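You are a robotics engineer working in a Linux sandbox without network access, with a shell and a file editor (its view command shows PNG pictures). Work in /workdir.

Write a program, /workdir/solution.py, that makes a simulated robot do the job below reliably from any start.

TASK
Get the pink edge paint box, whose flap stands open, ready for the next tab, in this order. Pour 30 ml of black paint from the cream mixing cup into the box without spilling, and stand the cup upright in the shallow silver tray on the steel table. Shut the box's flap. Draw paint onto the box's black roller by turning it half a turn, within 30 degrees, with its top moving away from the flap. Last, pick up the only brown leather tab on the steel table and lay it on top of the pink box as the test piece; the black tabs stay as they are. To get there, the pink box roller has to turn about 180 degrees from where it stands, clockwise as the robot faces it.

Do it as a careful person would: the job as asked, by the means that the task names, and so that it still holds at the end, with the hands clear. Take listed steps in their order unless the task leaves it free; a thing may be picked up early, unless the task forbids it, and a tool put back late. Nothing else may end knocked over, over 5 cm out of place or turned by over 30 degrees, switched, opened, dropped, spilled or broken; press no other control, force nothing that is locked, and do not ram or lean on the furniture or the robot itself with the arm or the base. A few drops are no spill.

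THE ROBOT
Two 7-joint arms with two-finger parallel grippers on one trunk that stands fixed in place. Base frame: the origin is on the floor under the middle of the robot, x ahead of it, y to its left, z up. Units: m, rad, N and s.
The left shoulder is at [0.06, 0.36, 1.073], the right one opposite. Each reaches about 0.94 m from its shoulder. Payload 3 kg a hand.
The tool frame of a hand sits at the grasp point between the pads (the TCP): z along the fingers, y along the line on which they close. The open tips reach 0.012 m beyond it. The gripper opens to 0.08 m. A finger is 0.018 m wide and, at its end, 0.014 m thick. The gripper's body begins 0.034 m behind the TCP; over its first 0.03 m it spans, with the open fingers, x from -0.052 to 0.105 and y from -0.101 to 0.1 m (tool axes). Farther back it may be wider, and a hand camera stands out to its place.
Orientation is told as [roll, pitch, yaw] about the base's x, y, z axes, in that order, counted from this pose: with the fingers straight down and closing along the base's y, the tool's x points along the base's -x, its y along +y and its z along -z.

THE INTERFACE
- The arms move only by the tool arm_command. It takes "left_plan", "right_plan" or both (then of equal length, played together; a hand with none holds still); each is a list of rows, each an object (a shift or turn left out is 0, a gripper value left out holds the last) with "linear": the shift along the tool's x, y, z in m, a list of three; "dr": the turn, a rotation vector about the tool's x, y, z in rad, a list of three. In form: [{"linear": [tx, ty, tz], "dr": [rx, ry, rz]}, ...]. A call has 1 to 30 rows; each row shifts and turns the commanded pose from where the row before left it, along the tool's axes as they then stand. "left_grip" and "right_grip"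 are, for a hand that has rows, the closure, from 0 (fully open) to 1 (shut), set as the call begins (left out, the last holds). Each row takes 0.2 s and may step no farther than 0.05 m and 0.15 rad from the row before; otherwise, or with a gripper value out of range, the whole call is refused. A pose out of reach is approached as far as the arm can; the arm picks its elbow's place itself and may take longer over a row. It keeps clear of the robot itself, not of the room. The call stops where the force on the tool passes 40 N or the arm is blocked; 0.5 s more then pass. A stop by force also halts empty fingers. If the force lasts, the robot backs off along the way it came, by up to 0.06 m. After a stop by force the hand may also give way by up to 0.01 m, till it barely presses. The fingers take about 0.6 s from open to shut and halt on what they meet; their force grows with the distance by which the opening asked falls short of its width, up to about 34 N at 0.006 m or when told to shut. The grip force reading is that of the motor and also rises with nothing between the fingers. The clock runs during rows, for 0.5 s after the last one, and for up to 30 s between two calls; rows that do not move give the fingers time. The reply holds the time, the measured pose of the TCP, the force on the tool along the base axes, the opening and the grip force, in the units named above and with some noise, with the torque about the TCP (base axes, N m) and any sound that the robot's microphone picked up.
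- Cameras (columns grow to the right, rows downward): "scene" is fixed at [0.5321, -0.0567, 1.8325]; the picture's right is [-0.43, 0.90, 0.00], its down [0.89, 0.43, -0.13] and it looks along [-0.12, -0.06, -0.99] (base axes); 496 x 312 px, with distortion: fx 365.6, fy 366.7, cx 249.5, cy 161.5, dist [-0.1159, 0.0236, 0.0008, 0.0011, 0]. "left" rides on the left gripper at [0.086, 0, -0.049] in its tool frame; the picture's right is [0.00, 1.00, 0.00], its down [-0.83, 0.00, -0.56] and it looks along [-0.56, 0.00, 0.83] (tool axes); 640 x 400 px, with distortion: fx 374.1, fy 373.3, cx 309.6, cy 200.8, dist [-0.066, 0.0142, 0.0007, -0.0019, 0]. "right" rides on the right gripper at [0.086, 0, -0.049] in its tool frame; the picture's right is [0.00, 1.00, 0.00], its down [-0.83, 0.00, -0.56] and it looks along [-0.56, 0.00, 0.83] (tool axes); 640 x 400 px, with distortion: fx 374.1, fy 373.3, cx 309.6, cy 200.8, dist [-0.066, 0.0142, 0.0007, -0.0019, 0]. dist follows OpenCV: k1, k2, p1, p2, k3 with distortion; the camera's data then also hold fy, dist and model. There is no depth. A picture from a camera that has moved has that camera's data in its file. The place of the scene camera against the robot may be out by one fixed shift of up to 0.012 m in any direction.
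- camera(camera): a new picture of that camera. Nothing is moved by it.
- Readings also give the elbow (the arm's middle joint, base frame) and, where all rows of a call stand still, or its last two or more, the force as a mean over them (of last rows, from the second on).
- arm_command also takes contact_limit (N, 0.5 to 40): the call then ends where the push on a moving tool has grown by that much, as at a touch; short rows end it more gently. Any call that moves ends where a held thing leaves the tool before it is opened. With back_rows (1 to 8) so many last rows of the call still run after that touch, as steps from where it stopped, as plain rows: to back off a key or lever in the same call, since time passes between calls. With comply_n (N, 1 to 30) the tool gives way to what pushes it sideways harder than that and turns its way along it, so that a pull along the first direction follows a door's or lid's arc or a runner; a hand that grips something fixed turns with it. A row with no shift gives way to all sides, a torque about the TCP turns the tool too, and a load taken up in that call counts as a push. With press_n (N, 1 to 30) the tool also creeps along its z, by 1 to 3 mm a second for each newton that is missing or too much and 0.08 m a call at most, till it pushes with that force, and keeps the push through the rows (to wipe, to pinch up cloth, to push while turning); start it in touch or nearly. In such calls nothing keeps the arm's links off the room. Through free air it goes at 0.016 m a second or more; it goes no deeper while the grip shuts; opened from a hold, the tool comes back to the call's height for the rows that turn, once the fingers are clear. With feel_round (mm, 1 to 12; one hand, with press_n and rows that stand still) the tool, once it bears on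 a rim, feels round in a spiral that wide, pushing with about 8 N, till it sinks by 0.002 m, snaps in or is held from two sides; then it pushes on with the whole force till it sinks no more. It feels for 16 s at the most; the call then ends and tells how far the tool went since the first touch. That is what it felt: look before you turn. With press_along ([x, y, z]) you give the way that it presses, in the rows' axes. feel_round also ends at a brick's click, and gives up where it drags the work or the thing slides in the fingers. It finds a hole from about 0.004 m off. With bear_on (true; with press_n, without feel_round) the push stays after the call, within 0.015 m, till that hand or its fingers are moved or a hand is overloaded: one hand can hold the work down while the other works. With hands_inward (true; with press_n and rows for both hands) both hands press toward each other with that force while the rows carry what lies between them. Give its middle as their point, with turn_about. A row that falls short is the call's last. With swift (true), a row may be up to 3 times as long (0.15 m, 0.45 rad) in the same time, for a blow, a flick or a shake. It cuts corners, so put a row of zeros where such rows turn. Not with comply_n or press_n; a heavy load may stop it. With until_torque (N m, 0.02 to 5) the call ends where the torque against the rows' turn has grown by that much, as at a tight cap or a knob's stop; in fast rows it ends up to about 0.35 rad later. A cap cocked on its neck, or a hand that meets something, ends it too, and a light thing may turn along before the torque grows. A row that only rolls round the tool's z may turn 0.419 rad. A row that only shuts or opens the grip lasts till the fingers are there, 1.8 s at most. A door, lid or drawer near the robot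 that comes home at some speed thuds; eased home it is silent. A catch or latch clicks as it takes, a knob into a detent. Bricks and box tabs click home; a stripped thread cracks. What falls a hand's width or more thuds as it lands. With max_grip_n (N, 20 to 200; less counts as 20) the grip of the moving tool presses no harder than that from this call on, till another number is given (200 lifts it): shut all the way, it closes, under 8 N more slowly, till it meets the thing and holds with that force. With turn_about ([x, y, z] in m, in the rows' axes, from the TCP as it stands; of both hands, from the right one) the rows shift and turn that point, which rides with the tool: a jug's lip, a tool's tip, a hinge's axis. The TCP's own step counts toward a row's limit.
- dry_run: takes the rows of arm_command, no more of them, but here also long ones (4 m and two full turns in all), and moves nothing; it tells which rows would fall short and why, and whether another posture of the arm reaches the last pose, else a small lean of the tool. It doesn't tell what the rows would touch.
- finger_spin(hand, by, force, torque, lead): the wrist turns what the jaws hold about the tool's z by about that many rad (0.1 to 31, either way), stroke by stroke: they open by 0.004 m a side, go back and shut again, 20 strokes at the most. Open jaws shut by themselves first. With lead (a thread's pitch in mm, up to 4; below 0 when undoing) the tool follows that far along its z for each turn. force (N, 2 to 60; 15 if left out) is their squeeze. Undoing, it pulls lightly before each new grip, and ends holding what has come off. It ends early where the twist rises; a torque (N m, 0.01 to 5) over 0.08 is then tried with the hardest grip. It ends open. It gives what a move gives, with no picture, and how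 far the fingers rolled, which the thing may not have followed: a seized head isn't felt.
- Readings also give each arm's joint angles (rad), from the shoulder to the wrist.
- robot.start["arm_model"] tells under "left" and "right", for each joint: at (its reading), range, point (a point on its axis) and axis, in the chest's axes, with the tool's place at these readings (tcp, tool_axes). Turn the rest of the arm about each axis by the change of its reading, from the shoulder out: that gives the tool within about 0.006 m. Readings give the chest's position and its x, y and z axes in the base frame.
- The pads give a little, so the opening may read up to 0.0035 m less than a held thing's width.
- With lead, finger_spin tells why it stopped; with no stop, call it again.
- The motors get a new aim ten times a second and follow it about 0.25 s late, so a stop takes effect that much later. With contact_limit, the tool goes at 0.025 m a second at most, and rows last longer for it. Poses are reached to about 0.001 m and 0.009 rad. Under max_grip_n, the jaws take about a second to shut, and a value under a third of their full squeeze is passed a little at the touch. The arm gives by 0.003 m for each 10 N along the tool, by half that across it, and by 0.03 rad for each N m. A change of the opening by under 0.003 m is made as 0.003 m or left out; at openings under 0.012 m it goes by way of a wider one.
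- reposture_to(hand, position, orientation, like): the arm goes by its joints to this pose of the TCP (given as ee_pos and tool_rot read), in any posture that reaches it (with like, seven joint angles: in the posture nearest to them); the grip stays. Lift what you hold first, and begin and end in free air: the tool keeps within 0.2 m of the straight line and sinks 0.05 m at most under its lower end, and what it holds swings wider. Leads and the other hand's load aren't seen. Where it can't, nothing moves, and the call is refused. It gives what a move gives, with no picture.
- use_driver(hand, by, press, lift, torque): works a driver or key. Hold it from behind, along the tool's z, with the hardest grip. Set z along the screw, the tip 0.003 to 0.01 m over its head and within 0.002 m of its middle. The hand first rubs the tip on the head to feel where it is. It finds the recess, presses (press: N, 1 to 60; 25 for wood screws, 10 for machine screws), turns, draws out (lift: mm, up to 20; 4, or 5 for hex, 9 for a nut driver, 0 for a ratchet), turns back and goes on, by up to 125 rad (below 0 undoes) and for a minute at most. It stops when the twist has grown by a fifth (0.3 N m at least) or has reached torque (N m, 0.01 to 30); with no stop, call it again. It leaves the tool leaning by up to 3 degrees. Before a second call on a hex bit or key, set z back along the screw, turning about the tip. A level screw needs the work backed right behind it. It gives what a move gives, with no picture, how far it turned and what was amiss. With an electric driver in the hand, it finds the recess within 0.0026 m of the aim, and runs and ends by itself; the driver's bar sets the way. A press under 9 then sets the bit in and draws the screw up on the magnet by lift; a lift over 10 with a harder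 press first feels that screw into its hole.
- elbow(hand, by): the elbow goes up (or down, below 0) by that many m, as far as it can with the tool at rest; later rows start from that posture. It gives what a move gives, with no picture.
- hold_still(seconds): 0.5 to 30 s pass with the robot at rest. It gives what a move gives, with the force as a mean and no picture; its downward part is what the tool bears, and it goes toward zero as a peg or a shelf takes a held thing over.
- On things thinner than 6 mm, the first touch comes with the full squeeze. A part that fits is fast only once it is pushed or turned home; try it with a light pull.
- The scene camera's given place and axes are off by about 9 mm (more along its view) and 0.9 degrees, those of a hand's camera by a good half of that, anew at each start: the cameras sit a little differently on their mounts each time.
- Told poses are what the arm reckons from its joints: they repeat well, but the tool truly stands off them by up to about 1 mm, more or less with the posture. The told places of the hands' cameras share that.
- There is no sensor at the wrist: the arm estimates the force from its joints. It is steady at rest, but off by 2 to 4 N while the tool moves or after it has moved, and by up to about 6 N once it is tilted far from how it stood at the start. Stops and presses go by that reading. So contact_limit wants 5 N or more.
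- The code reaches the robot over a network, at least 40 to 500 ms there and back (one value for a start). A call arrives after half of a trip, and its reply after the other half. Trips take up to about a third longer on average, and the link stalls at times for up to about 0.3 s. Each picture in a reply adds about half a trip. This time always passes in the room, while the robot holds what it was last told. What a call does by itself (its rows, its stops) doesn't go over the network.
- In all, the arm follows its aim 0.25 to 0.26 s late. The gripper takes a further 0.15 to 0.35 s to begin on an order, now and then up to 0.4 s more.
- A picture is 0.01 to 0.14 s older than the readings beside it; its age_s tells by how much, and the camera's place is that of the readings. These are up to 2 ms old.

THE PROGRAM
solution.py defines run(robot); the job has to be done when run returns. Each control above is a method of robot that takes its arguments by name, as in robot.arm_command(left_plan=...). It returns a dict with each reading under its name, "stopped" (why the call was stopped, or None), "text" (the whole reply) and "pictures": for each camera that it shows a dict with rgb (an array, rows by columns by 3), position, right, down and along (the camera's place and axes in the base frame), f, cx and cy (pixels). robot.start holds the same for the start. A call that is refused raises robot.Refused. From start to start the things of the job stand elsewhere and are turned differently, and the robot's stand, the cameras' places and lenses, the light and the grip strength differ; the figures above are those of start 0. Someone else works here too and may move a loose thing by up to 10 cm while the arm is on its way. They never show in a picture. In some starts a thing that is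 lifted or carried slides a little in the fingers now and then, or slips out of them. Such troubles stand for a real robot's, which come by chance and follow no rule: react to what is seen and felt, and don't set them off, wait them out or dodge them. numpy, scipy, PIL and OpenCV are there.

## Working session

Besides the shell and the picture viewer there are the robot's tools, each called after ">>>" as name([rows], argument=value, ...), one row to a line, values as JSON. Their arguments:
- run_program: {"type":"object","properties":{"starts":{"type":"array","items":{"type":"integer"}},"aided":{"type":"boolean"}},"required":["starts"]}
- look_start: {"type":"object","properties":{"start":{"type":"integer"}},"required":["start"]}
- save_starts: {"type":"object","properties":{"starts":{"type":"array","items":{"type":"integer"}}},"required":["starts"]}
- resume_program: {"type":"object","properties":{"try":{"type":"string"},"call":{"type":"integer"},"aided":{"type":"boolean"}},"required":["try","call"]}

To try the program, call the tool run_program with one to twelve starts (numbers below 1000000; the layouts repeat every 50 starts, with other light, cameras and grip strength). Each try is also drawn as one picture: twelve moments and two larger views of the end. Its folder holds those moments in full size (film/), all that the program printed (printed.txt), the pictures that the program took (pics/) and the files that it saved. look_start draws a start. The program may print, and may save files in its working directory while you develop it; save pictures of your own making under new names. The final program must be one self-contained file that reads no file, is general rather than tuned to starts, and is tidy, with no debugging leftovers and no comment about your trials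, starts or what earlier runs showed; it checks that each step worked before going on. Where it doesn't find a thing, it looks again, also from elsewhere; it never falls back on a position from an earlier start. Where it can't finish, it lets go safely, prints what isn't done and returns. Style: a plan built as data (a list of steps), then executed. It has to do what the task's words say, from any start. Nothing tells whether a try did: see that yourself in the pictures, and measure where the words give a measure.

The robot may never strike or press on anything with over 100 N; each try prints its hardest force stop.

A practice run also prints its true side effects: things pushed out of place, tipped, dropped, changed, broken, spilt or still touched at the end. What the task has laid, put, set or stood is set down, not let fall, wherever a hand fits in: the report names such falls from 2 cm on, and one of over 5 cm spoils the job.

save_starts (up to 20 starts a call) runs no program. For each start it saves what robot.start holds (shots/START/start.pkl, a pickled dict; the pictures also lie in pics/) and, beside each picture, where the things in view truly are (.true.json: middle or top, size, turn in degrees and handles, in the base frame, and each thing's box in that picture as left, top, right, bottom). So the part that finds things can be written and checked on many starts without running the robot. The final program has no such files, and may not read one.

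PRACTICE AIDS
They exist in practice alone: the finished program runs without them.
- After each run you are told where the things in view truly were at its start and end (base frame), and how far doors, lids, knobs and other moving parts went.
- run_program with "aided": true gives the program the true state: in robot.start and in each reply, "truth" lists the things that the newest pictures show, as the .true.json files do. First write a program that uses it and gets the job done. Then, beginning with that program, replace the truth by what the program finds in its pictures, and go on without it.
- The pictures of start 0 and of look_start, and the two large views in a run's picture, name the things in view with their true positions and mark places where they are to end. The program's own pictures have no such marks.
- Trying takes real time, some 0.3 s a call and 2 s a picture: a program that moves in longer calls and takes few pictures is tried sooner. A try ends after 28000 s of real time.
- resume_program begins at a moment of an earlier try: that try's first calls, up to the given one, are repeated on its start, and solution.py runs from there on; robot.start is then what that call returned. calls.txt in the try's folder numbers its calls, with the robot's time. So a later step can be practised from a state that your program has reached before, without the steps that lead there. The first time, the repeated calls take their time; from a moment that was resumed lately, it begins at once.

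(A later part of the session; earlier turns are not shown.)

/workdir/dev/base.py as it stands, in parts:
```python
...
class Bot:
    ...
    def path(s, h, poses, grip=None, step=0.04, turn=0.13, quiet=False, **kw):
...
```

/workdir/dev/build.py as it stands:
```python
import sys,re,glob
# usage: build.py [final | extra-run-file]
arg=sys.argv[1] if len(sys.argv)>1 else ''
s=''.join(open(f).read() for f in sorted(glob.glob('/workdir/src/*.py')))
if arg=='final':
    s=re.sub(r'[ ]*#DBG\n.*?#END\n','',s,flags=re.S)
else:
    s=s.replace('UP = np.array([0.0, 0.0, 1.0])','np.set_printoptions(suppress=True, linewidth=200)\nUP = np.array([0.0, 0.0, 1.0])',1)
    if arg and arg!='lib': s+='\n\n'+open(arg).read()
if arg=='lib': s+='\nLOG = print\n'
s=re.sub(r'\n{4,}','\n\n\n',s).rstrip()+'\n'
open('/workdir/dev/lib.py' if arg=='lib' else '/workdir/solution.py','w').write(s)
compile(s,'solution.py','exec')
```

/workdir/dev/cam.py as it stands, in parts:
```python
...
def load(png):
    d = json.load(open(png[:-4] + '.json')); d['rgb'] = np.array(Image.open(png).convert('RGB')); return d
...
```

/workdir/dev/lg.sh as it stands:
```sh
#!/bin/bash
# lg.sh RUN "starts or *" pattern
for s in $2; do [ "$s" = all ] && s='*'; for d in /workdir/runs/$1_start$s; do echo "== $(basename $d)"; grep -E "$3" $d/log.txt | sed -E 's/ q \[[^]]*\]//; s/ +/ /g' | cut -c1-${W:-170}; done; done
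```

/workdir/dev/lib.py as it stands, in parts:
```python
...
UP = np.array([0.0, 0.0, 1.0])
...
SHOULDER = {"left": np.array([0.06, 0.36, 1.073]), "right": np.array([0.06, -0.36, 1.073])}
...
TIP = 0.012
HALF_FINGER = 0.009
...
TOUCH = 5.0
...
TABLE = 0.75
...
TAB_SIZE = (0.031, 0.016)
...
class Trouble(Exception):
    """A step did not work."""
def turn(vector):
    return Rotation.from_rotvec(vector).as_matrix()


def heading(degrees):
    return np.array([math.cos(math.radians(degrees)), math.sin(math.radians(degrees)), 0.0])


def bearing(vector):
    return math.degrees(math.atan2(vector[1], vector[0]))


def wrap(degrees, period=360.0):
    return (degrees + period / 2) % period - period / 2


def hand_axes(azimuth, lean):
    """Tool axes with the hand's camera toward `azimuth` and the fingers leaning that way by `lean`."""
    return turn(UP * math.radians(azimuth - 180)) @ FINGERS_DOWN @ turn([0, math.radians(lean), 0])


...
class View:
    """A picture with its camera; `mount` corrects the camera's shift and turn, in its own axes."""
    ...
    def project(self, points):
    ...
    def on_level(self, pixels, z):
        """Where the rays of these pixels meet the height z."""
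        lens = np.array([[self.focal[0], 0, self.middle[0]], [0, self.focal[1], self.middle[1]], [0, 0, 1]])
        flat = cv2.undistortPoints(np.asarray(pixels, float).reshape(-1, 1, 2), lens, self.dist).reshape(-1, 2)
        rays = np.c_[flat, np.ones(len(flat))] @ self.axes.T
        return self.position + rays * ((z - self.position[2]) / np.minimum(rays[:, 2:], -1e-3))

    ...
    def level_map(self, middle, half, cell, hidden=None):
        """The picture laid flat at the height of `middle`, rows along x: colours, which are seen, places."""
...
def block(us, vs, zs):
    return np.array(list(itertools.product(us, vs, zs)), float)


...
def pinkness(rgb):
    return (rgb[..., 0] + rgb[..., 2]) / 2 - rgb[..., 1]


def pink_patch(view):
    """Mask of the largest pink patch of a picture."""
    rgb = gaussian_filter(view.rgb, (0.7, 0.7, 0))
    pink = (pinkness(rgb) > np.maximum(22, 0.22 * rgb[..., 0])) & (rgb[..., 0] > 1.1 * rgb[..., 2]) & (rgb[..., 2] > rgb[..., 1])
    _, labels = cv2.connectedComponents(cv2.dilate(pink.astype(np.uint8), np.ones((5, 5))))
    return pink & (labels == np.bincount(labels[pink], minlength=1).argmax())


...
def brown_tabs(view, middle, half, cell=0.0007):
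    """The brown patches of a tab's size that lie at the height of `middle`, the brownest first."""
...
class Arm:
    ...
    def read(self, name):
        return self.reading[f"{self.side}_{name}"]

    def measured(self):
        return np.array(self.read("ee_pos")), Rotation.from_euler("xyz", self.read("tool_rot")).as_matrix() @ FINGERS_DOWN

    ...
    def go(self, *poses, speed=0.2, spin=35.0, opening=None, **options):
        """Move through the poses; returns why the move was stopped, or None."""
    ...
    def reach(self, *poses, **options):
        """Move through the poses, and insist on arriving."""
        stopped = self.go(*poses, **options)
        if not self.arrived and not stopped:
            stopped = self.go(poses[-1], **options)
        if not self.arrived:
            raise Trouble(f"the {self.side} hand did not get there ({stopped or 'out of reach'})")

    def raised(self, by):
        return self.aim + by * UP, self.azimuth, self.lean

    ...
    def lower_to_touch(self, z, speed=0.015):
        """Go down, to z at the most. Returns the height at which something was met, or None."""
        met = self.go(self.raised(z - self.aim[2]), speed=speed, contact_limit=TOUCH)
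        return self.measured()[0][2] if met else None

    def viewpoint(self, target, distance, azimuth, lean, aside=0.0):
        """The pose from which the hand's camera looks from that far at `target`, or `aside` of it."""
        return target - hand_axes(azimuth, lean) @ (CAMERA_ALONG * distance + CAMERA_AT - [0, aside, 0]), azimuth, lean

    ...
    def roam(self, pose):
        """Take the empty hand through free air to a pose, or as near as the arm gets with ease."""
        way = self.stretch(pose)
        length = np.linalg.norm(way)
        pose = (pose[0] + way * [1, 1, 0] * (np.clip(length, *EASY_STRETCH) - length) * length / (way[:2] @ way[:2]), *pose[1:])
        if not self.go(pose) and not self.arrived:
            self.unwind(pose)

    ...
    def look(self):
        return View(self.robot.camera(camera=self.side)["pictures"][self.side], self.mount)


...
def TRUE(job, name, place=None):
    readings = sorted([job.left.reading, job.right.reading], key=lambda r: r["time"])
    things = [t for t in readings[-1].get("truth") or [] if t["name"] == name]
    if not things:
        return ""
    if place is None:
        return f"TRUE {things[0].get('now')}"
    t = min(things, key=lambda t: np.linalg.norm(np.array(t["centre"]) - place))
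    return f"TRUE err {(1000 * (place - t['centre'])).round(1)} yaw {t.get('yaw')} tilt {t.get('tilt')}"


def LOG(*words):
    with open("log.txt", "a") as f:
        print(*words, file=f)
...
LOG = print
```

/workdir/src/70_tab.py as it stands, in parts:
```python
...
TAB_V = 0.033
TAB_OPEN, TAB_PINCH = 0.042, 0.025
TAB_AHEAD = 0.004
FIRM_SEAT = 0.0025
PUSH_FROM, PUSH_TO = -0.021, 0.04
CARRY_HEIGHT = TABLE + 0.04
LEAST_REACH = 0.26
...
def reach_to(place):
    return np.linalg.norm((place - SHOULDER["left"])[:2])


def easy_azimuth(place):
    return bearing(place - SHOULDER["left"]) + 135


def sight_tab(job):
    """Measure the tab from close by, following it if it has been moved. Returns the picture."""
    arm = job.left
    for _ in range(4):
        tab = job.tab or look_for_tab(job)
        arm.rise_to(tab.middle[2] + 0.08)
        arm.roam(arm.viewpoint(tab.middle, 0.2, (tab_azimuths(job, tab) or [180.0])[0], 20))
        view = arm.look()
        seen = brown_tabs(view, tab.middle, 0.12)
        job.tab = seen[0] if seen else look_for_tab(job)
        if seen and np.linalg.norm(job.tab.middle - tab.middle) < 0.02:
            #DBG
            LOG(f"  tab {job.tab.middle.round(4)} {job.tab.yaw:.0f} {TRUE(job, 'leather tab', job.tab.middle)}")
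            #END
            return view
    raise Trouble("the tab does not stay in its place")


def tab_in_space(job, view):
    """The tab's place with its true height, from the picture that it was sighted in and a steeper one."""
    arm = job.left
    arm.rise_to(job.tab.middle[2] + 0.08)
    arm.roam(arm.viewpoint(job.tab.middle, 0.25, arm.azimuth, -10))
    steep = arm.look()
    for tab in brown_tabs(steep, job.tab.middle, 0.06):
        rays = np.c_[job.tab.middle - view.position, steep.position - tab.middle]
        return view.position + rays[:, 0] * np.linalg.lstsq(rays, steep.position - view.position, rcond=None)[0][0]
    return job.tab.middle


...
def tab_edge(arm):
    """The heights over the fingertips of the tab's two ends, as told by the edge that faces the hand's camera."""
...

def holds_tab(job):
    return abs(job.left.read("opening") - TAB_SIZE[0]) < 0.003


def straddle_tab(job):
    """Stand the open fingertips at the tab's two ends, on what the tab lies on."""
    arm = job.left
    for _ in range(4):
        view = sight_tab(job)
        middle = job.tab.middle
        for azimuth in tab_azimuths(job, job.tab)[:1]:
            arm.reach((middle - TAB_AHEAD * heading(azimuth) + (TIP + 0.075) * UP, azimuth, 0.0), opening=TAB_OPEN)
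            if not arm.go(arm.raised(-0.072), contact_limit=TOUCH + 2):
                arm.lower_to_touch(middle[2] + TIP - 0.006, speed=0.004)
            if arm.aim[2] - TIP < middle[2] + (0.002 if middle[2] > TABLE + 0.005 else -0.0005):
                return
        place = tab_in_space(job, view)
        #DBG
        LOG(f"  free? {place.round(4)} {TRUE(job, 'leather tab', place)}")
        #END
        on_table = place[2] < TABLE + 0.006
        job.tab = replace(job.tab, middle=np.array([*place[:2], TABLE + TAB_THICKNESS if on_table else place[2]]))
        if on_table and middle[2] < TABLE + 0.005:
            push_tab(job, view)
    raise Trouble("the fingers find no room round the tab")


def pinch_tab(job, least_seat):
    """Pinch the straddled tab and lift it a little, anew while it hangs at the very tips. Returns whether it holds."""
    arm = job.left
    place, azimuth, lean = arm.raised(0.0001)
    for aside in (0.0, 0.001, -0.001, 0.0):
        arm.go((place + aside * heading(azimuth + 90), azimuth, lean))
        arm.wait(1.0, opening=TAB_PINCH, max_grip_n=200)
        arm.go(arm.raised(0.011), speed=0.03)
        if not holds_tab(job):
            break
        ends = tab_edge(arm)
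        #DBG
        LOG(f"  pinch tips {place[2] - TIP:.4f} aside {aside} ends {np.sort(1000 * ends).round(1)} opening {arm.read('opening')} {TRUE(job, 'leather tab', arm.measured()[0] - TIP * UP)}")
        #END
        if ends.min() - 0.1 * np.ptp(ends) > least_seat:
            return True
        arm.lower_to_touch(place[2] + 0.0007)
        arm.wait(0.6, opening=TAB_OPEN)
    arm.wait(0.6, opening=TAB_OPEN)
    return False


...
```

View /tmp/m.png

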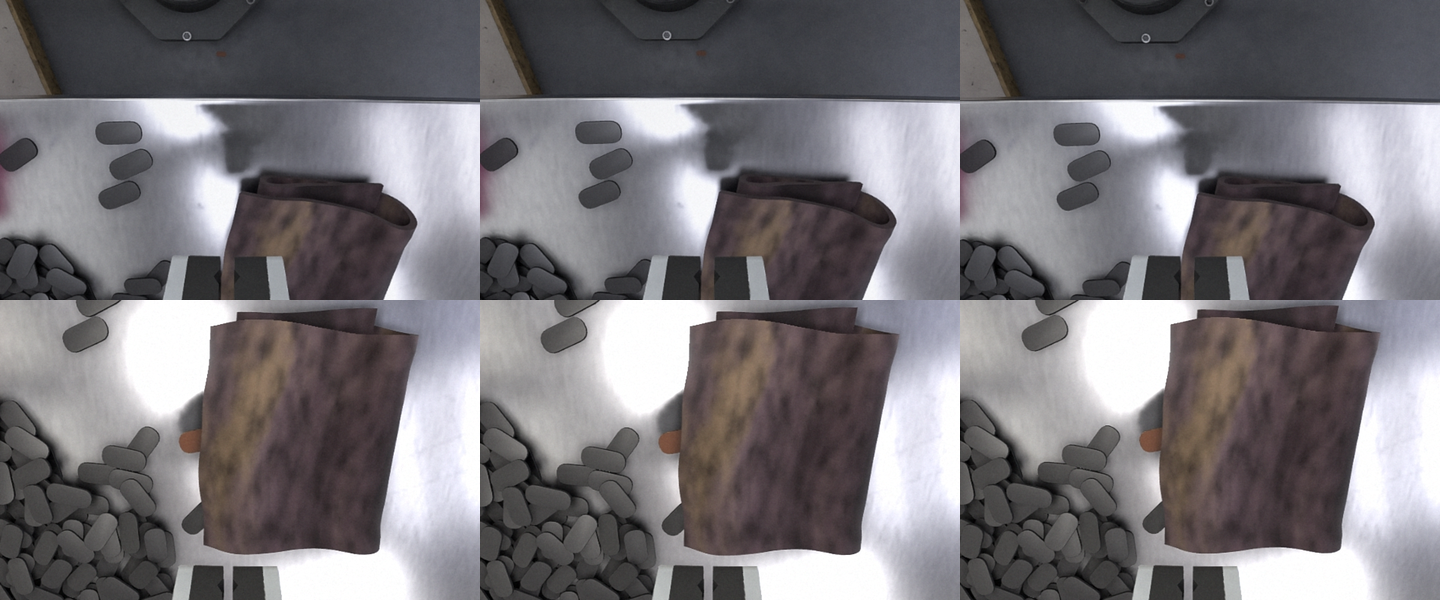

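```bash
cd /workdir && python dev/build.py lib && cat > dev/t_free.py <<'E'
import sys,glob,json,re; sys.path.insert(0,'dev')
from lib import *
import lib; lib.LOG=lambda *a:0
def pic(f):
    d=json.load(open(f[:-4]+'.json')); d['rgb']=cv2.imread(f)[...,::-1]; return d
out=[]
for run,n in [('031_start14',2),('031_start6',3),('028_start16',1),('031_start7',1)]:
    log=open(f'runs/{run}/log.txt').read()
    m=np.array([float(x) for x in re.search(r'mount \[([^\]]*)\]',log).group(1).split()])/1000
    l=[f for f in sorted(glob.glob(f'runs/{run}/pics/*_left.png')) if 0.94<json.load(open(f[:-4]+'.json'))['position'][2]<0.95][:n]
    for g in l:
        v=View(pic(g),m)
        t=brown_tabs(v,v.on_level([v.middle],.752)[0],.1)
        if not t: continue
        col,seen,pl=v.level_map(t[0].middle,.1,.001)
        e=np.hypot(*np.gradient(np.log(gaussian_filter(col.mean(-1),1.0)+20)))
        im2=np.dstack([255*(e>.03),255*(e>.05),255*(e>.08)])*seen[...,None]
        out.append(np.vstack([(col*seen[...,None])[::-1,::-1],im2[::-1,::-1]]))
cv2.imwrite('/tmp/m.png',np.hstack(out)[...,::-1].astype(np.uint8))
E
python dev/t_free.py
```

```text
(no output)
```

View /tmp/m.png

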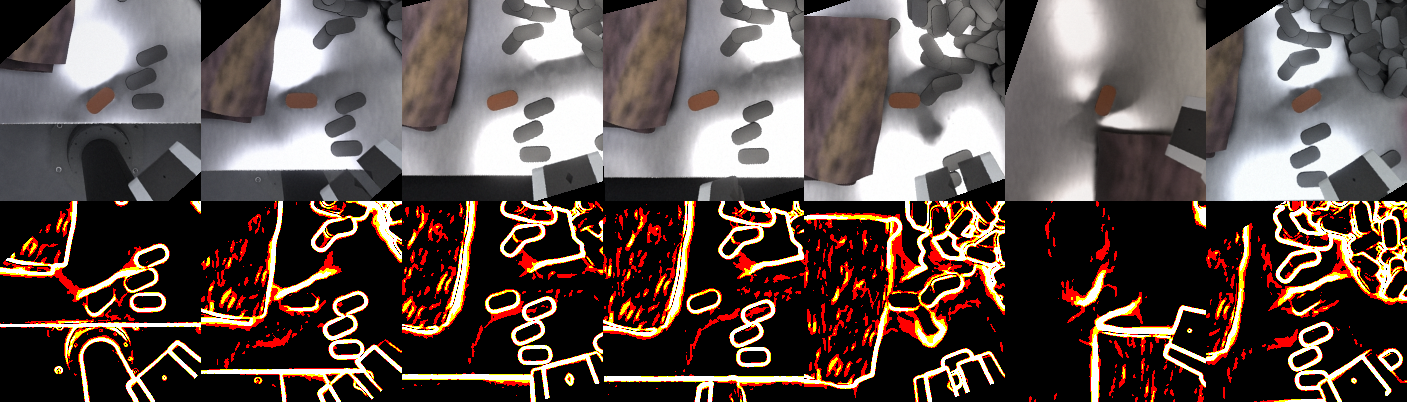

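```bash
cd /workdir && python - <<'E'
s=open('src/70_tab.py').read()
s=s.replace("TAB_OPEN, TAB_PINCH = 0.042, 0.025","TAB_OPEN, TAB_PINCH = 0.037, 0.025")
s=s.replace("PUSH_FROM, PUSH_TO = -0.021, 0.04\n","")
a=s.index('def tab_in_space'); b=s.index('def holds_tab')
s=s[:a]+'''def tab_lies_higher(job, view):
    """Whether a second, steeper picture shows the tab higher than was thought, as on the rag. If so, that is noted."""
    arm = job.left
    arm.roam(arm.viewpoint(job.tab.middle, 0.25, arm.azimuth, -10))
    steep = arm.look()
    for tab in brown_tabs(steep, job.tab.middle, 0.06)[:1]:
        rays = np.c_[job.tab.middle - view.position, steep.position - tab.middle]
        place = view.position + rays[:, 0] * np.linalg.lstsq(rays, steep.position - view.position, rcond=None)[0][0]
        #DBG
        LOG(f"  free? {place.round(4)} {TRUE(job, 'leather tab', place)}")
        #END
        if 0.004 < place[2] - job.tab.middle[2] < 0.03:
            job.tab = replace(job.tab, middle=place)
            return True
    return False


def beside_box(job, place, azimuth):
    """Whether the gripper's body keeps off the box, with the fingertips on the table there."""
    body = place + block((-0.062, 0.11), (-0.106, 0.106), [0.0]) @ hand_axes(azimuth, 0.0).T
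    box = job.box.place(block((-0.056, 0.056), (-0.066, 0.066), [0.0]))
    return cv2.intersectConvexConvex(*(cv2.convexHull(np.float32(1000 * p[:, :2])) for p in (body, box)))[0] <= 0


def tab_azimuths(job, tab):
    """The azimuths, the best first, at which the fingers can close on the tab's two ends, square to it or askew."""
    easy = bearing(tab.middle - SHOULDER["left"]) + 135
    squares = sorted((wrap(tab.yaw + side - easy) for side in (90, -90)), key=abs)
    swings = [square + skew for square in squares for skew in (0, 20, -20)]
    return [easy + swing for swing in swings if abs(swing) < 145 and beside_box(job, tab.middle, easy + swing)]


def push_tab_ahead(job):
    """With leaning fingers, push a tab that lies too near the shoulder to where the hand can stand over it."""
    def toe(ahead, above):
        return job.tab.middle + [ahead, 0, above] - hand_axes(180, 25) @ [-HALF_FINGER, 0, TIP], 180.0, 25.0

    arm, way = job.left, LEAST_REACH + 0.012 - reach_to(job.tab.middle)
    arm.reach(toe(-0.021, 0.07), opening=0.004)
    if arm.go(toe(-0.021, -0.001), contact_limit=TOUCH + 2):
        arm.go(arm.raised(0.0005))
    arm.go((arm.aim + [way + 0.013, 0, 0], 180.0, 25.0), contact_limit=3 * TOUCH)
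    arm.go((arm.aim + [-0.004, 0, 0.002], 180.0, 25.0), arm.raised(0.02), speed=0.04)
    job.tab = replace(job.tab, middle=job.tab.middle + [way, 0, 0])
    #DBG
    LOG(f"  free pushed {TRUE(job, 'leather tab', job.tab.middle)}")
    #END


def stand_round_tab(job, azimuth):
    """Lower the open fingers at the tab's two ends. Returns whether they got down to it; if not, they rise again."""
    arm, middle = job.left, job.tab.middle
    over = (middle - TAB_AHEAD * heading(azimuth) + (TIP + 0.075) * UP, azimuth, 0.0)
    arm.reach(over, opening=TAB_OPEN)
    if not arm.go(arm.raised(-0.072), contact_limit=TOUCH + 2):
        arm.lower_to_touch(middle[2] + TIP - 0.006, speed=0.004)
    if arm.aim[2] - TIP < middle[2] + (0.002 if middle[2] > TABLE + 0.005 else -0.0007):
        return True
    #DBG
    LOG(f"  free blocked {azimuth:.0f} at {arm.aim[2] - TIP:.4f}")
    #END
    arm.go(over)
    return False


def straddle_tab(job):
    """Find the tab and a way to stand the fingertips at its ends, clear of what lies beside it."""
    for _ in range(5):
        view = sight_tab(job)
        if reach_to(job.tab.middle) < LEAST_REACH:
            push_tab_ahead(job)
            continue
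        azimuths = tab_azimuths(job, job.tab)
        if azimuths and stand_round_tab(job, azimuths[0]):
            return
        if tab_lies_higher(job, view):
            continue
        if any(stand_round_tab(job, azimuth) for azimuth in azimuths[1:]):
            return
        break
    job.tab = None
    raise Trouble("the fingers find no room round the tab")


def tab_ends(job):
    """The heights over the fingertips of the held tab's two ends, as told by its edge that faces the hand's camera."""
    arm = job.left
    view, axes = arm.look(), hand_axes(arm.azimuth + wrap(job.tab.yaw + 90 - arm.azimuth, 180), 0.0)
    warmth = (view.rgb[..., 0] - view.rgb[..., 2]) / (view.rgb.sum(-1) + 30)
    heights, sides = np.arange(-0.005, 0.011, 0.0001), np.linspace(0.003, 0.007, 12)
    edges = block([TAB_SIZE[1] / 2], np.r_[-sides, sides], TIP - heights) @ axes.T
    pixels = view.project(arm.measured()[0] + TAB_AHEAD * heading(arm.azimuth) + edges)
    profiles = map_coordinates(warmth, pixels.T[::-1], order=1, mode="nearest").reshape(2, len(sides), -1).mean(1)
    halves = heights[gaussian_filter1d(profiles, 13, order=1, mode="nearest").argmax(1)]
    return halves.mean() + (halves - halves.mean()) * TAB_SIZE[0] / 2 / sides.mean()


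'''+s[b:]
a=s.index('def straddle_tab', s.index('def holds_tab')); b=s.index('def pinch_tab')
s=s[:a]+s[b:]
s=s.replace("ends = tab_edge(arm)","ends = tab_ends(job)")
s=s.replace('''        if not holds_tab(job):
            break
''','''        if not holds_tab(job):
            #DBG
            LOG(f"  pinch aside {aside} MISSED opening {arm.read('opening')} {TRUE(job, 'leather tab', arm.measured()[0] - TIP * UP)}")
            #END
            break
''')
a=s.index('def easy_azimuth'); b=s.index('def sight_tab')
s=s[:a]+s[b:]
s=s.replace("arm.roam(arm.viewpoint(tab.middle, 0.2, (tab_azimuths(job, tab) or [180.0])[0], 20))",
"azimuths = tab_azimuths(job, tab) if reach_to(tab.middle) > LEAST_REACH else []\n        arm.roam(arm.viewpoint(tab.middle, 0.2, azimuths[0] if azimuths else 180.0, 20))")
open('src/70_tab.py','w').write(s)
E
cat > dev/x_pinch.py <<'E'
def pinches(job):
    for k in range(3):
        straddle_tab(job)
        pinch_tab(job, math.inf)

PLAN = [PLAN[0], ("pinches", pinches, 1)]
E
python dev/build.py lib; cat > /tmp/f.py <<'E'
import sys,glob,json,re; sys.path.insert(0,'/workdir/dev')
from lib import *
import lib; lib.LOG=lambda *a:0
def pic(f):
    d=json.load(open(f[:-4]+'.json')); d['rgb']=cv2.imread(f)[...,::-1]; return d
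for run in sorted(glob.glob('/workdir/runs/031_*')+glob.glob('/workdir/runs/020_*')):
    log=open(run+'/log.txt').read()
    ms=re.findall(r'box \[([^\]]*)\] (\S+) mount \[([^\]]*)\]',log)
    m=np.array([float(x) for x in ms[0][2].split()])/1000; top=np.array([float(x) for x in ms[0][0].split()]); yaw=float(ms[0][1])
    pts=top+block(np.linspace(-.03,.03,9),np.linspace(.02,.052,7),[0])@turn(UP*math.radians(yaw)).T
    res=[]
    for f in sorted(glob.glob(run+'/pics/*_left.png')):
        v=View(pic(f),m)
        if 0.95<v.position[2]<0.98 and np.linalg.norm((v.position-top)[:2])<.13 or 0.93<v.position[2]<0.945 and np.linalg.norm((v.position-top)[:2])<.14:
            c,r=np.clip(v.project(pts).round().astype(int),0,[639,399]).T
            rgb=v.rgb[r,c]
            res.append(f"{pink_patch(v)[r,c].mean():.2f}/{(pinkness(rgb)>0.12*rgb[:,0]+6).mean():.2f}")
    print(run[-11:],res[:4])
E
python /tmp/f.py; python dev/build.py dev/x_pinch.py
```

```text
/020_start1 ['1.00/1.00', '1.00/1.00', '1.00/1.00', '0.81/0.81']
020_start16 ['0.14/0.16', '1.00/1.00', '1.00/1.00', '1.00/1.00']
020_start18 ['0.14/0.16', '1.00/1.00', '1.00/1.00', '1.00/1.00']
/020_start2 ['0.14/0.17', '1.00/1.00', '1.00/1.00', '1.00/1.00']
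020_start21 ['1.00/1.00', '1.00/1.00', '0.81/0.81']
020_start24 ['0.14/0.16', '1.00/1.00', '1.00/1.00', '1.00/1.00']
020_start34 ['0.14/0.16', '1.00/1.00', '1.00/1.00', '1.00/1.00']
020_start44 ['0.14/0.17', '1.00/1.00', '1.00/1.00', '1.00/1.00']
031_start10 ['0.14/0.16', '1.00/1.00', '1.00/1.00', '1.00/1.00']
031_start11 ['1.00/1.00', '1.00/1.00', '1.00/1.00', '0.81/0.83']
031_start12 ['0.14/0.14', '1.00/1.00', '1.00/1.00', '1.00/1.00']
031_start13 ['0.14/0.16', '1.00/1.00', '1.00/1.00', '1.00/1.00']
031_start14 ['1.00/1.00', '1.00/1.00']
/031_start3 ['0.86/1.00', '0.73/1.00', '0.94/1.00']
031_start32 ['0.14/0.16', '1.00/1.00', '1.00/1.00', '1.00/1.00']
031_start40 ['0.14/0.14', '1.00/1.00', '1.00/1.00', '1.00/1.00']
/031_start5 ['0.14/0.14', '1.00/1.00', '1.00/1.00', '1.00/1.00']
/031_start6 ['0.14/0.19', '1.00/1.00', '1.00/1.00', '1.00/1.00']
/031_start7 ['0.14/0.16', '1.00/1.00', '1.00/1.00', '1.00/1.00']
/031_start8 ['0.14/0.17', '1.00/1.00', '1.00/1.00', '1.00/1.00']
```

>>> run_program(starts=[14,16,6,18], aided=true)

```text
start 14: the program ran to its end; ended at 203 s after 108 calls; force stops 0; side effects: none; picture: runs/032_start14/film.png
truly, at the start (base frame, m): mixing cup middle [0.59, -0.18, 0.795], turned -90.0 degrees; edge paint box middle [0.41, -0.144, 0.788], turned -95.0 degrees; drying tray middle [0.75, -0.195, 0.758], turned 0.0 degrees; pink paint box flap middle [0.41, -0.145, 0.838], turned to 115.0 degrees (shut 0.0, open 115.0); pink box roller middle [0.408, -0.174, 0.794], turned to 0.0 degrees (shut 0.0, open 360.0); leather tab middle [0.375, 0.105, 0.751], turned 131.0 degrees; leather tab middle [0.569, 0.092, 0.758], turned 1.0 degrees; leather tab middle [0.566, 0.082, 0.756], turned -33.0 degrees; leather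 tab middle [0.559, 0.073, 0.757], turned 5.0 degrees; leather tab middle [0.595, 0.08, 0.758], turned -39.0 degrees; leather tab middle [0.549, 0.126, 0.751], turned -45.0 degrees; leather tab middle [0.532, 0.08, 0.754], turned 33.0 degrees; leather tab middle [0.558, 0.051, 0.758], turned -36.0 degrees; leather tab middle [0.576, 0.096, 0.753], turned 3.0 degrees; leather tab middle [0.564, 0.055, 0.757], turned 11.0 degrees; wiping rag middle [0.486, 0.193, 0.76], its own corners [[0.407, 0.237, 0.759], [0.412, 0.141, 0.762], [0.56, 0.12, 0.757], [0.552, 0.213, 0.76]], 39% lying open
truly, at the end (base frame, m): mixing cup middle [0.59, -0.18, 0.795], turned -90.0 degrees; edge paint box middle [0.41, -0.144, 0.788], turned -95.0 degrees; drying tray middle [0.75, -0.195, 0.758], turned 0.0 degrees; pink paint box flap middle [0.41, -0.145, 0.838], turned to 115.0 degrees (shut 0.0, open 115.0); pink box roller middle [0.408, -0.174, 0.794], turned to 0.0 degrees (shut 0.0, open 360.0); leather tab middle [0.379, 0.12, 0.751], turned 80.0 degrees; leather tab middle [0.397, 0.063, 0.751], turned -66.0 degrees; leather tab middle [0.374, 0.057, 0.751], turned -88.0 degrees; leather tab middle [0.42, 0.053, 0.751], turned -68.0 degrees; leather tab middle [0.489, 0.077, 0.751], turned -40.0 degrees; wiping rag middle [0.486, 0.193, 0.76], its own corners [[0.407, 0.237, 0.759], [0.412, 0.141, 0.762], [0.56, 0.12, 0.757], [0.552, 0.213, 0.76]], 39% lying open; leather tab middle [0.497, 0.064, 0.753], turned -79.0 degrees; leather tab middle [0.39, -0.018, 0.751], turned -58.0 degrees; leather tab middle [0.52, 0.075, 0.752], turned 75.0 degrees; leather tab middle [0.515, 0.052, 0.751], turned -96.0 degrees; leather tab middle [0.476, -0.002, 0.754], turned 37.0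 degrees
truly, parts that move: pink paint box flap turns from 0 (shut) to 115 (open) degrees: 115 at the start, 115 to 115 on the way, 115 at the end; pink box roller turns from 0 (shut) to 360 (open) degrees: 0 at the start, 0 to 0 on the way, 0 at the end
Done.

start 16: the program ran to its end; ended at 116 s after 66 calls; force stops 0; side effects: none; picture: runs/032_start16/film.png
truly, at the start (base frame, m): mixing cup middle [0.606, -0.215, 0.795], turned 45.0 degrees; edge paint box middle [0.41, -0.144, 0.788], turned -95.0 degrees; drying tray middle [0.92, -0.16, 0.758], turned 123.0 degrees; pink paint box flap middle [0.41, -0.145, 0.838], turned to 115.0 degrees (shut 0.0, open 115.0); pink box roller middle [0.408, -0.174, 0.794], turned to 0.0 degrees (shut 0.0, open 360.0); leather tab middle [0.596, 0.24, 0.751], turned 160.0 degrees; leather tab middle [0.396, 0.064, 0.751], turned -66.0 degrees; leather tab middle [0.42, 0.053, 0.751], turned -68.0 degrees; leather tab middle [0.374, 0.057, 0.751], turned -88.0 degrees; leather tab middle [0.471, -0.025, 0.76], turned -30.0 degrees; leather tab middle [0.491, 0.006, 0.758], turned 54.0 degrees; leather tab middle [0.39, -0.018, 0.751], turned -58.0 degrees; leather tab middle [0.512, 0.008, 0.761], turned -64.0 degrees; leather tab middle [0.476, -0.002, 0.754], turned 37.0 degrees; leather tab middle [0.497, 0.064, 0.753], turned -79.0 degrees; leather tab middle [0.489, 0.078, 0.751], turned -40.0 degrees
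truly, at the end (base frame, m): mixing cup middle [0.606, -0.215, 0.795], turned 45.0 degrees; edge paint box middle [0.41, -0.144, 0.788], turned -95.0 degrees; drying tray middle [0.92, -0.16, 0.758], turned 123.0 degrees; pink paint box flap middle [0.41, -0.145, 0.838], turned to 115.0 degrees (shut 0.0, open 115.0); pink box roller middle [0.408, -0.174, 0.794], turned to 0.0 degrees (shut 0.0, open 360.0); leather tab middle [0.591, 0.236, 0.751], turned -162.0 degrees; wiping rag middle [0.486, 0.193, 0.76], its own corners [[0.407, 0.237, 0.759], [0.412, 0.141, 0.762], [0.56, 0.121, 0.756], [0.553, 0.213, 0.759]], 40% lying open; leather tab middle [0.489, 0.078, 0.751], turned -40.0 degrees; leather tab middle [0.569, 0.092, 0.758], turned 1.0 degrees
truly, parts that move: pink paint box flap turns from 0 (shut) to 115 (open) degrees: 115 at the start, 115 to 115 on the way, 115 at the end; pink box roller turns from 0 (shut) to 360 (open) degrees: 0 at the start, 0 to 0 on the way, 0 at the end
Trying to pinches: the fingers find no room round the tab.
Not done: pinches.

start 6: the program ran to its end; ended at 129 s after 81 calls; force stops 1, the hardest at 40 N; side effects: brown tab is still touched; picture: runs/032_start6/film.png
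truly, at the start (base frame, m): mixing cup middle [0.44, -0.13, 0.795], turned -90.0 degrees; edge paint box middle [0.26, -0.094, 0.788], turned -95.0 degrees; drying tray middle [0.81, -0.133, 0.758], turned 2.0 degrees; pink paint box flap middle [0.26, -0.095, 0.838], turned to 115.0 degrees (shut 0.0, open 115.0); pink box roller middle [0.258, -0.124, 0.794], turned to 0.0 degrees (shut 0.0, open 360.0); leather tab middle [0.278, 0.14, 0.751], turned 106.0 degrees; leather tab middle [0.501, 0.022, 0.759], turned -5.0 degrees; leather tab middle [0.449, 0.031, 0.76], turned 13.0 degrees; leather tab middle [0.527, 0.085, 0.762], turned 18.0 degrees; leather tab middle [0.471, 0.044, 0.757], turned 57.0 degrees; leather tab middle [0.515, 0.023, 0.759], turned -22.0 degrees; leather tab middle [0.518, 0.061, 0.757], turned 41.0 degrees; leather tab middle [0.447, 0.059, 0.757], turned -40.0 degrees; leather tab middle [0.528, 0.039, 0.758], turned -19.0 degrees; leather tab middle [0.459, 0.051, 0.755], turned -27.0 degrees; leather tab middle [0.479, 0.082, 0.755], turned 1.0 degrees
truly, at the end (base frame, m): mixing cup middle [0.44, -0.13, 0.795], turned -90.0 degrees; edge paint box middle [0.26, -0.094, 0.788], turned -95.0 degrees; drying tray middle [0.81, -0.133, 0.758], turned 2.0 degrees; pink paint box flap middle [0.26, -0.095, 0.838], turned to 115.0 degrees (shut 0.0, open 115.0); pink box roller middle [0.258, -0.124, 0.794], turned to 0.0 degrees (shut 0.0, open 360.0); leather tab middle [0.566, 0.231, 0.765], turned 26.0 degrees; leather tab middle [0.554, 0.187, 0.752], turned -19.0 degrees; leather tab middle [0.566, 0.174, 0.756], turned -36.0 degrees; leather tab middle [0.584, 0.171, 0.757], turned -33.0 degrees; leather tab middle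 [0.539, 0.177, 0.758], turned -51.0 degrees; leather tab middle [0.538, 0.175, 0.754], turned -52.0 degrees; leather tab middle [0.557, 0.165, 0.752], turned -55.0 degrees; leather tab middle [0.527, 0.171, 0.755], turned 25.0 degrees; leather tab middle [0.556, 0.152, 0.756], turned -8.0 degrees; leather tab middle [0.525, 0.166, 0.751], turned 39.0 degrees; leather tab middle [0.542, 0.151, 0.759], turned 30.0 degrees
truly, parts that move: pink paint box flap turns from 0 (shut) to 115 (open) degrees: 115 at the start, 115 to 115 on the way, 115 at the end; pink box roller turns from 0 (shut) to 360 (open) degrees: 0 at the start, 0 to 0 on the way, 0 at the end
Done.

start 18: the program ran to its end; ended at 68 s after 37 calls; force stops 0; side effects: brown tab was dragged, not carried; picture: runs/032_start18/film.png
truly, at the start (base frame, m): mixing cup middle [0.552, -0.252, 0.795], turned 5.0 degrees; edge paint box middle [0.26, -0.194, 0.788], turned -95.0 degrees; drying tray middle [0.835, -0.236, 0.758], turned 163.0 degrees; pink paint box flap middle [0.26, -0.195, 0.838], turned to 115.0 degrees (shut 0.0, open 115.0); pink box roller middle [0.258, -0.224, 0.794], turned to 0.0 degrees (shut 0.0, open 360.0); leather tab middle [0.279, 0.332, 0.751], turned 95.0 degrees; leather tab middle [0.527, -0.015, 0.762], turned 18.0 degrees; leather tab middle [0.539, -0.011, 0.761], turned 20.0 degrees; leather tab middle [0.541, -0.027, 0.759], turned -39.0 degrees; leather tab middle [0.561, -0.031, 0.762], turned -12.0 degrees; leather tab middle [0.552, -0.004, 0.76], turned -21.0 degrees; leather tab middle [0.539, 0.019, 0.759], turned -7.0 degrees; leather tab middle [0.511, 0.001, 0.757], turned -78.0 degrees; leather tab middle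 [0.547, -0.015, 0.757], turned 45.0 degrees; leather tab middle [0.518, -0.039, 0.757], turned 41.0 degrees; leather tab middle [0.514, -0.033, 0.755], turned -33.0 degrees
truly, at the end (base frame, m): mixing cup middle [0.552, -0.252, 0.795], turned 5.0 degrees; edge paint box middle [0.26, -0.194, 0.788], turned -95.0 degrees; drying tray middle [0.835, -0.236, 0.758], turned 163.0 degrees; pink paint box flap middle [0.26, -0.195, 0.838], turned to 115.0 degrees (shut 0.0, open 115.0); pink box roller middle [0.258, -0.224, 0.794], turned to 0.0 degrees (shut 0.0, open 360.0); leather tab middle [0.33, 0.328, 0.751], turned 90.0 degrees; wiping rag middle [0.336, 0.143, 0.76], its own corners [[0.257, 0.187, 0.759], [0.262, 0.091, 0.762], [0.41, 0.07, 0.757], [0.402, 0.163, 0.76]], 39% lying open; leather tab middle [0.539, 0.077, 0.758], turned -51.0 degrees
truly, parts that move: pink paint box flap turns from 0 (shut) to 115 (open) degrees: 115 at the start, 115 to 115 on the way, 115 at the end; pink box roller turns from 0 (shut) to 360 (open) degrees: 0 at the start, 0 to 0 on the way, 0 at the end
Trying to pinches: the left hand did not get there (out of reach).
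Not done: pinches.
```

```bash
cd /workdir && W=125 dev/lg.sh 032 all "^  pinch|^  free|UNW|MISS None" | sed 's/pinch tips//; s/opening//; s/TRUE err//'
```

```text
== 032_start14
 free blocked 41 at 0.7521
 free? [0.3748 0.1051 0.7509]  [-0.2 0.1 -0.1] yaw 131.0 tilt 0
 free blocked 61 at 0.7516
 free blocked 21 at 0.7519
 free blocked 221 at 0.7521
  0.7506 aside 0.0 ends [1.1 2.3]  0.0296  [ 2.6 4.1 -2.5] yaw 130.0 tilt 2
 pinch aside 0.001 MISSED  0.0246  [ -2.7 -10.2 10.6] yaw 74.0 tilt 0
  0.7507 aside 0.0 ends [0.4 0.4]  0.03  [ 4. -1.3 -0.5] yaw 74.0 tilt 1
  0.7507 aside 0.001 ends [1.4 6.4]  0.0296  [ 3.6 -0.8 -4.3] yaw 75.0 tilt 9
  0.7507 aside -0.001 ends [3.6 4.8]  0.03  [ 3.9 -1.1 -4.5] yaw 76.0 tilt 3
  0.7507 aside 0.0 ends [-0.4 -0.1]  0.03  [ 4.2 -1.5 0.2] yaw 76.0 tilt 0
  0.7504 aside 0.0 ends [2.6 2.9]  0.03  [ 3.1 -0.8 -2.2] yaw 76.0 tilt 1
  0.7504 aside 0.001 ends [1. 3.7]  0.03  [ 4.1 -1.4 -2.6] yaw 76.0 tilt 5
  0.7504 aside -0.001 ends [6.8 8.6]  0.03  [ 4.4 -1.4 -8.5] yaw 76.0 tilt 4
  0.7504 aside 0.0 ends [1.9 5. ]  0.0296  [ 4.2 -1.7 -3.9] yaw 81.0 tilt 9
== 032_start16
 free blocked 70 at 0.7552
 free? [0.5956 0.2404 0.7511]  [-0.4 0.4 0.1] yaw 160.0 tilt 0
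 free blocked 90 at 0.7551
 free blocked 50 at 0.7528
 free blocked 250 at 0.7544
  0.7502 aside 0.0 ends [2.5 3.7]  0.0299  [ 2.3 4. -3. ] yaw 161.0 tilt 1
 pinch aside 0.001 MISSED  0.0251  [ 7.6 6.9 10.3] yaw -162.0 tilt 0
 free blocked 108 at 0.7557
 free? [0.5907 0.2369 0.7503]  [-0.3 0.9 -0.7] yaw -162.0 tilt 0
 free blocked 128 at 0.7539
 free blocked 88 at 0.7559
== 032_start18
 free pushed  [0.3 4.4 1. ] yaw 90.0 tilt 0
l t=36.1 [0.3343 0.3283 0.839 ] az 180 ln 0.0 err [ 1.2 -0.3 2.4] 1.8 F [1.0, 0.3, -1.1] op 0.0367 MISS None
l t=37.7 [0.3347 0.3283 0.7679] az 180 ln 0.0 err [ 0.3 0.1 70.5] 1.5 F [1.1, -0.4, -1.2] op 0.0367 MISS None
l t=60.2 [0.335 0.3284 0.758 ] az 180 ln 1.4 err [-0.4 0.2 68.4] 0.2 F [-0.7, 0.3, -0.4] op 0.0367 MISS None
 free blocked 180 at 0.8144
l t=61.0 [0.3343 0.3283 0.839 ] az 180 ln 0.0 err [ 0.3 0.3 -12.6] 1.5 F [-0.6, 0.3, -0.5] op 0.0367 MISS None
l t=63.6 [0.334 0.3297 0.839 ] az 200 ln 0.0 err [ 7.9 -3.5 5.2] 2.3 F [1.0, 0.6, 0.1] op 0.0367 MISS None
l t=64.4 [0.334 0.3297 0.839 ] az 200 ln 0.0 err [ 8.1 -3.5 5.4] 2.4 F [0.9, 0.8, 0.1] op 0.0367 MISS None
== 032_start6
 free blocked 17 at 0.7517
 free? [0.2794 0.1404 0.7517]  [1.4 0.4 0.7] yaw 106.0 tilt 0
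  0.7505 aside 0.0 ends [1.4 3.8]  0.0299  [-2.8 -1.4 -4.6] yaw 105.0 tilt 3
 pinch aside 0.001 MISSED  0.0249  [ 6.2 36.3 10.1] yaw -68.0 tilt 0
  0.7503 aside 0.0 ends [7.2 7.8]  0.0295  [-2.4 -6.1 10.5] yaw -155.0 tilt 180
 pinch aside 0.001 MISSED  0.0245  [-4.2 -5.7 10.5] yaw -153.0 tilt 180
  0.7502 aside 0.0 ends [0.9 8. ]  0.0297  [ 1.1 -2.8 -5.7] yaw -152.0 tilt 166
  0.7502 aside 0.001 ends [3.9 7. ]  0.0302  [ 1.8 -2.3 -6.2] yaw -151.0 tilt 175
 pinch aside -0.001 MISSED  0.0252  [ 3.7 -2. -19. ] yaw 28.0 tilt 0
```

```bash
cd /workdir && ls dev; for r in 021_start2 022_start47 023_start29 024_start47; do echo "=== $r"; sed -n '/^def run/,$p' runs/$r/solution.py | tail -n +48 | grep -v '^$' | head -0; grep -E "^  [a-zA-Z]" runs/$r/log.txt | grep -v "^  tabs\|^  box\|^  tab " | sed -E 's/ +/ /g' | cut -c1-130 | head -14; done
```

```text
base.py
boxfit0.py
build.py
cam.py
collect.py
lg.sh
lib.py
m1.py
m2.py
m3.py
m4.py
m5.py
mont.py
t2.py
t3.py
t_box.py
t_cup.py
t_free.py
t_lay.py
t_mount.py
t_scene.py
t_seat.py
x_drop.py
x_dry.py
x_pinch.py
x_pinch2.py
x_pinch3.py
x_tab.py
=== 021_start2
=== 022_start47
=== 023_start29
=== 024_start47
```

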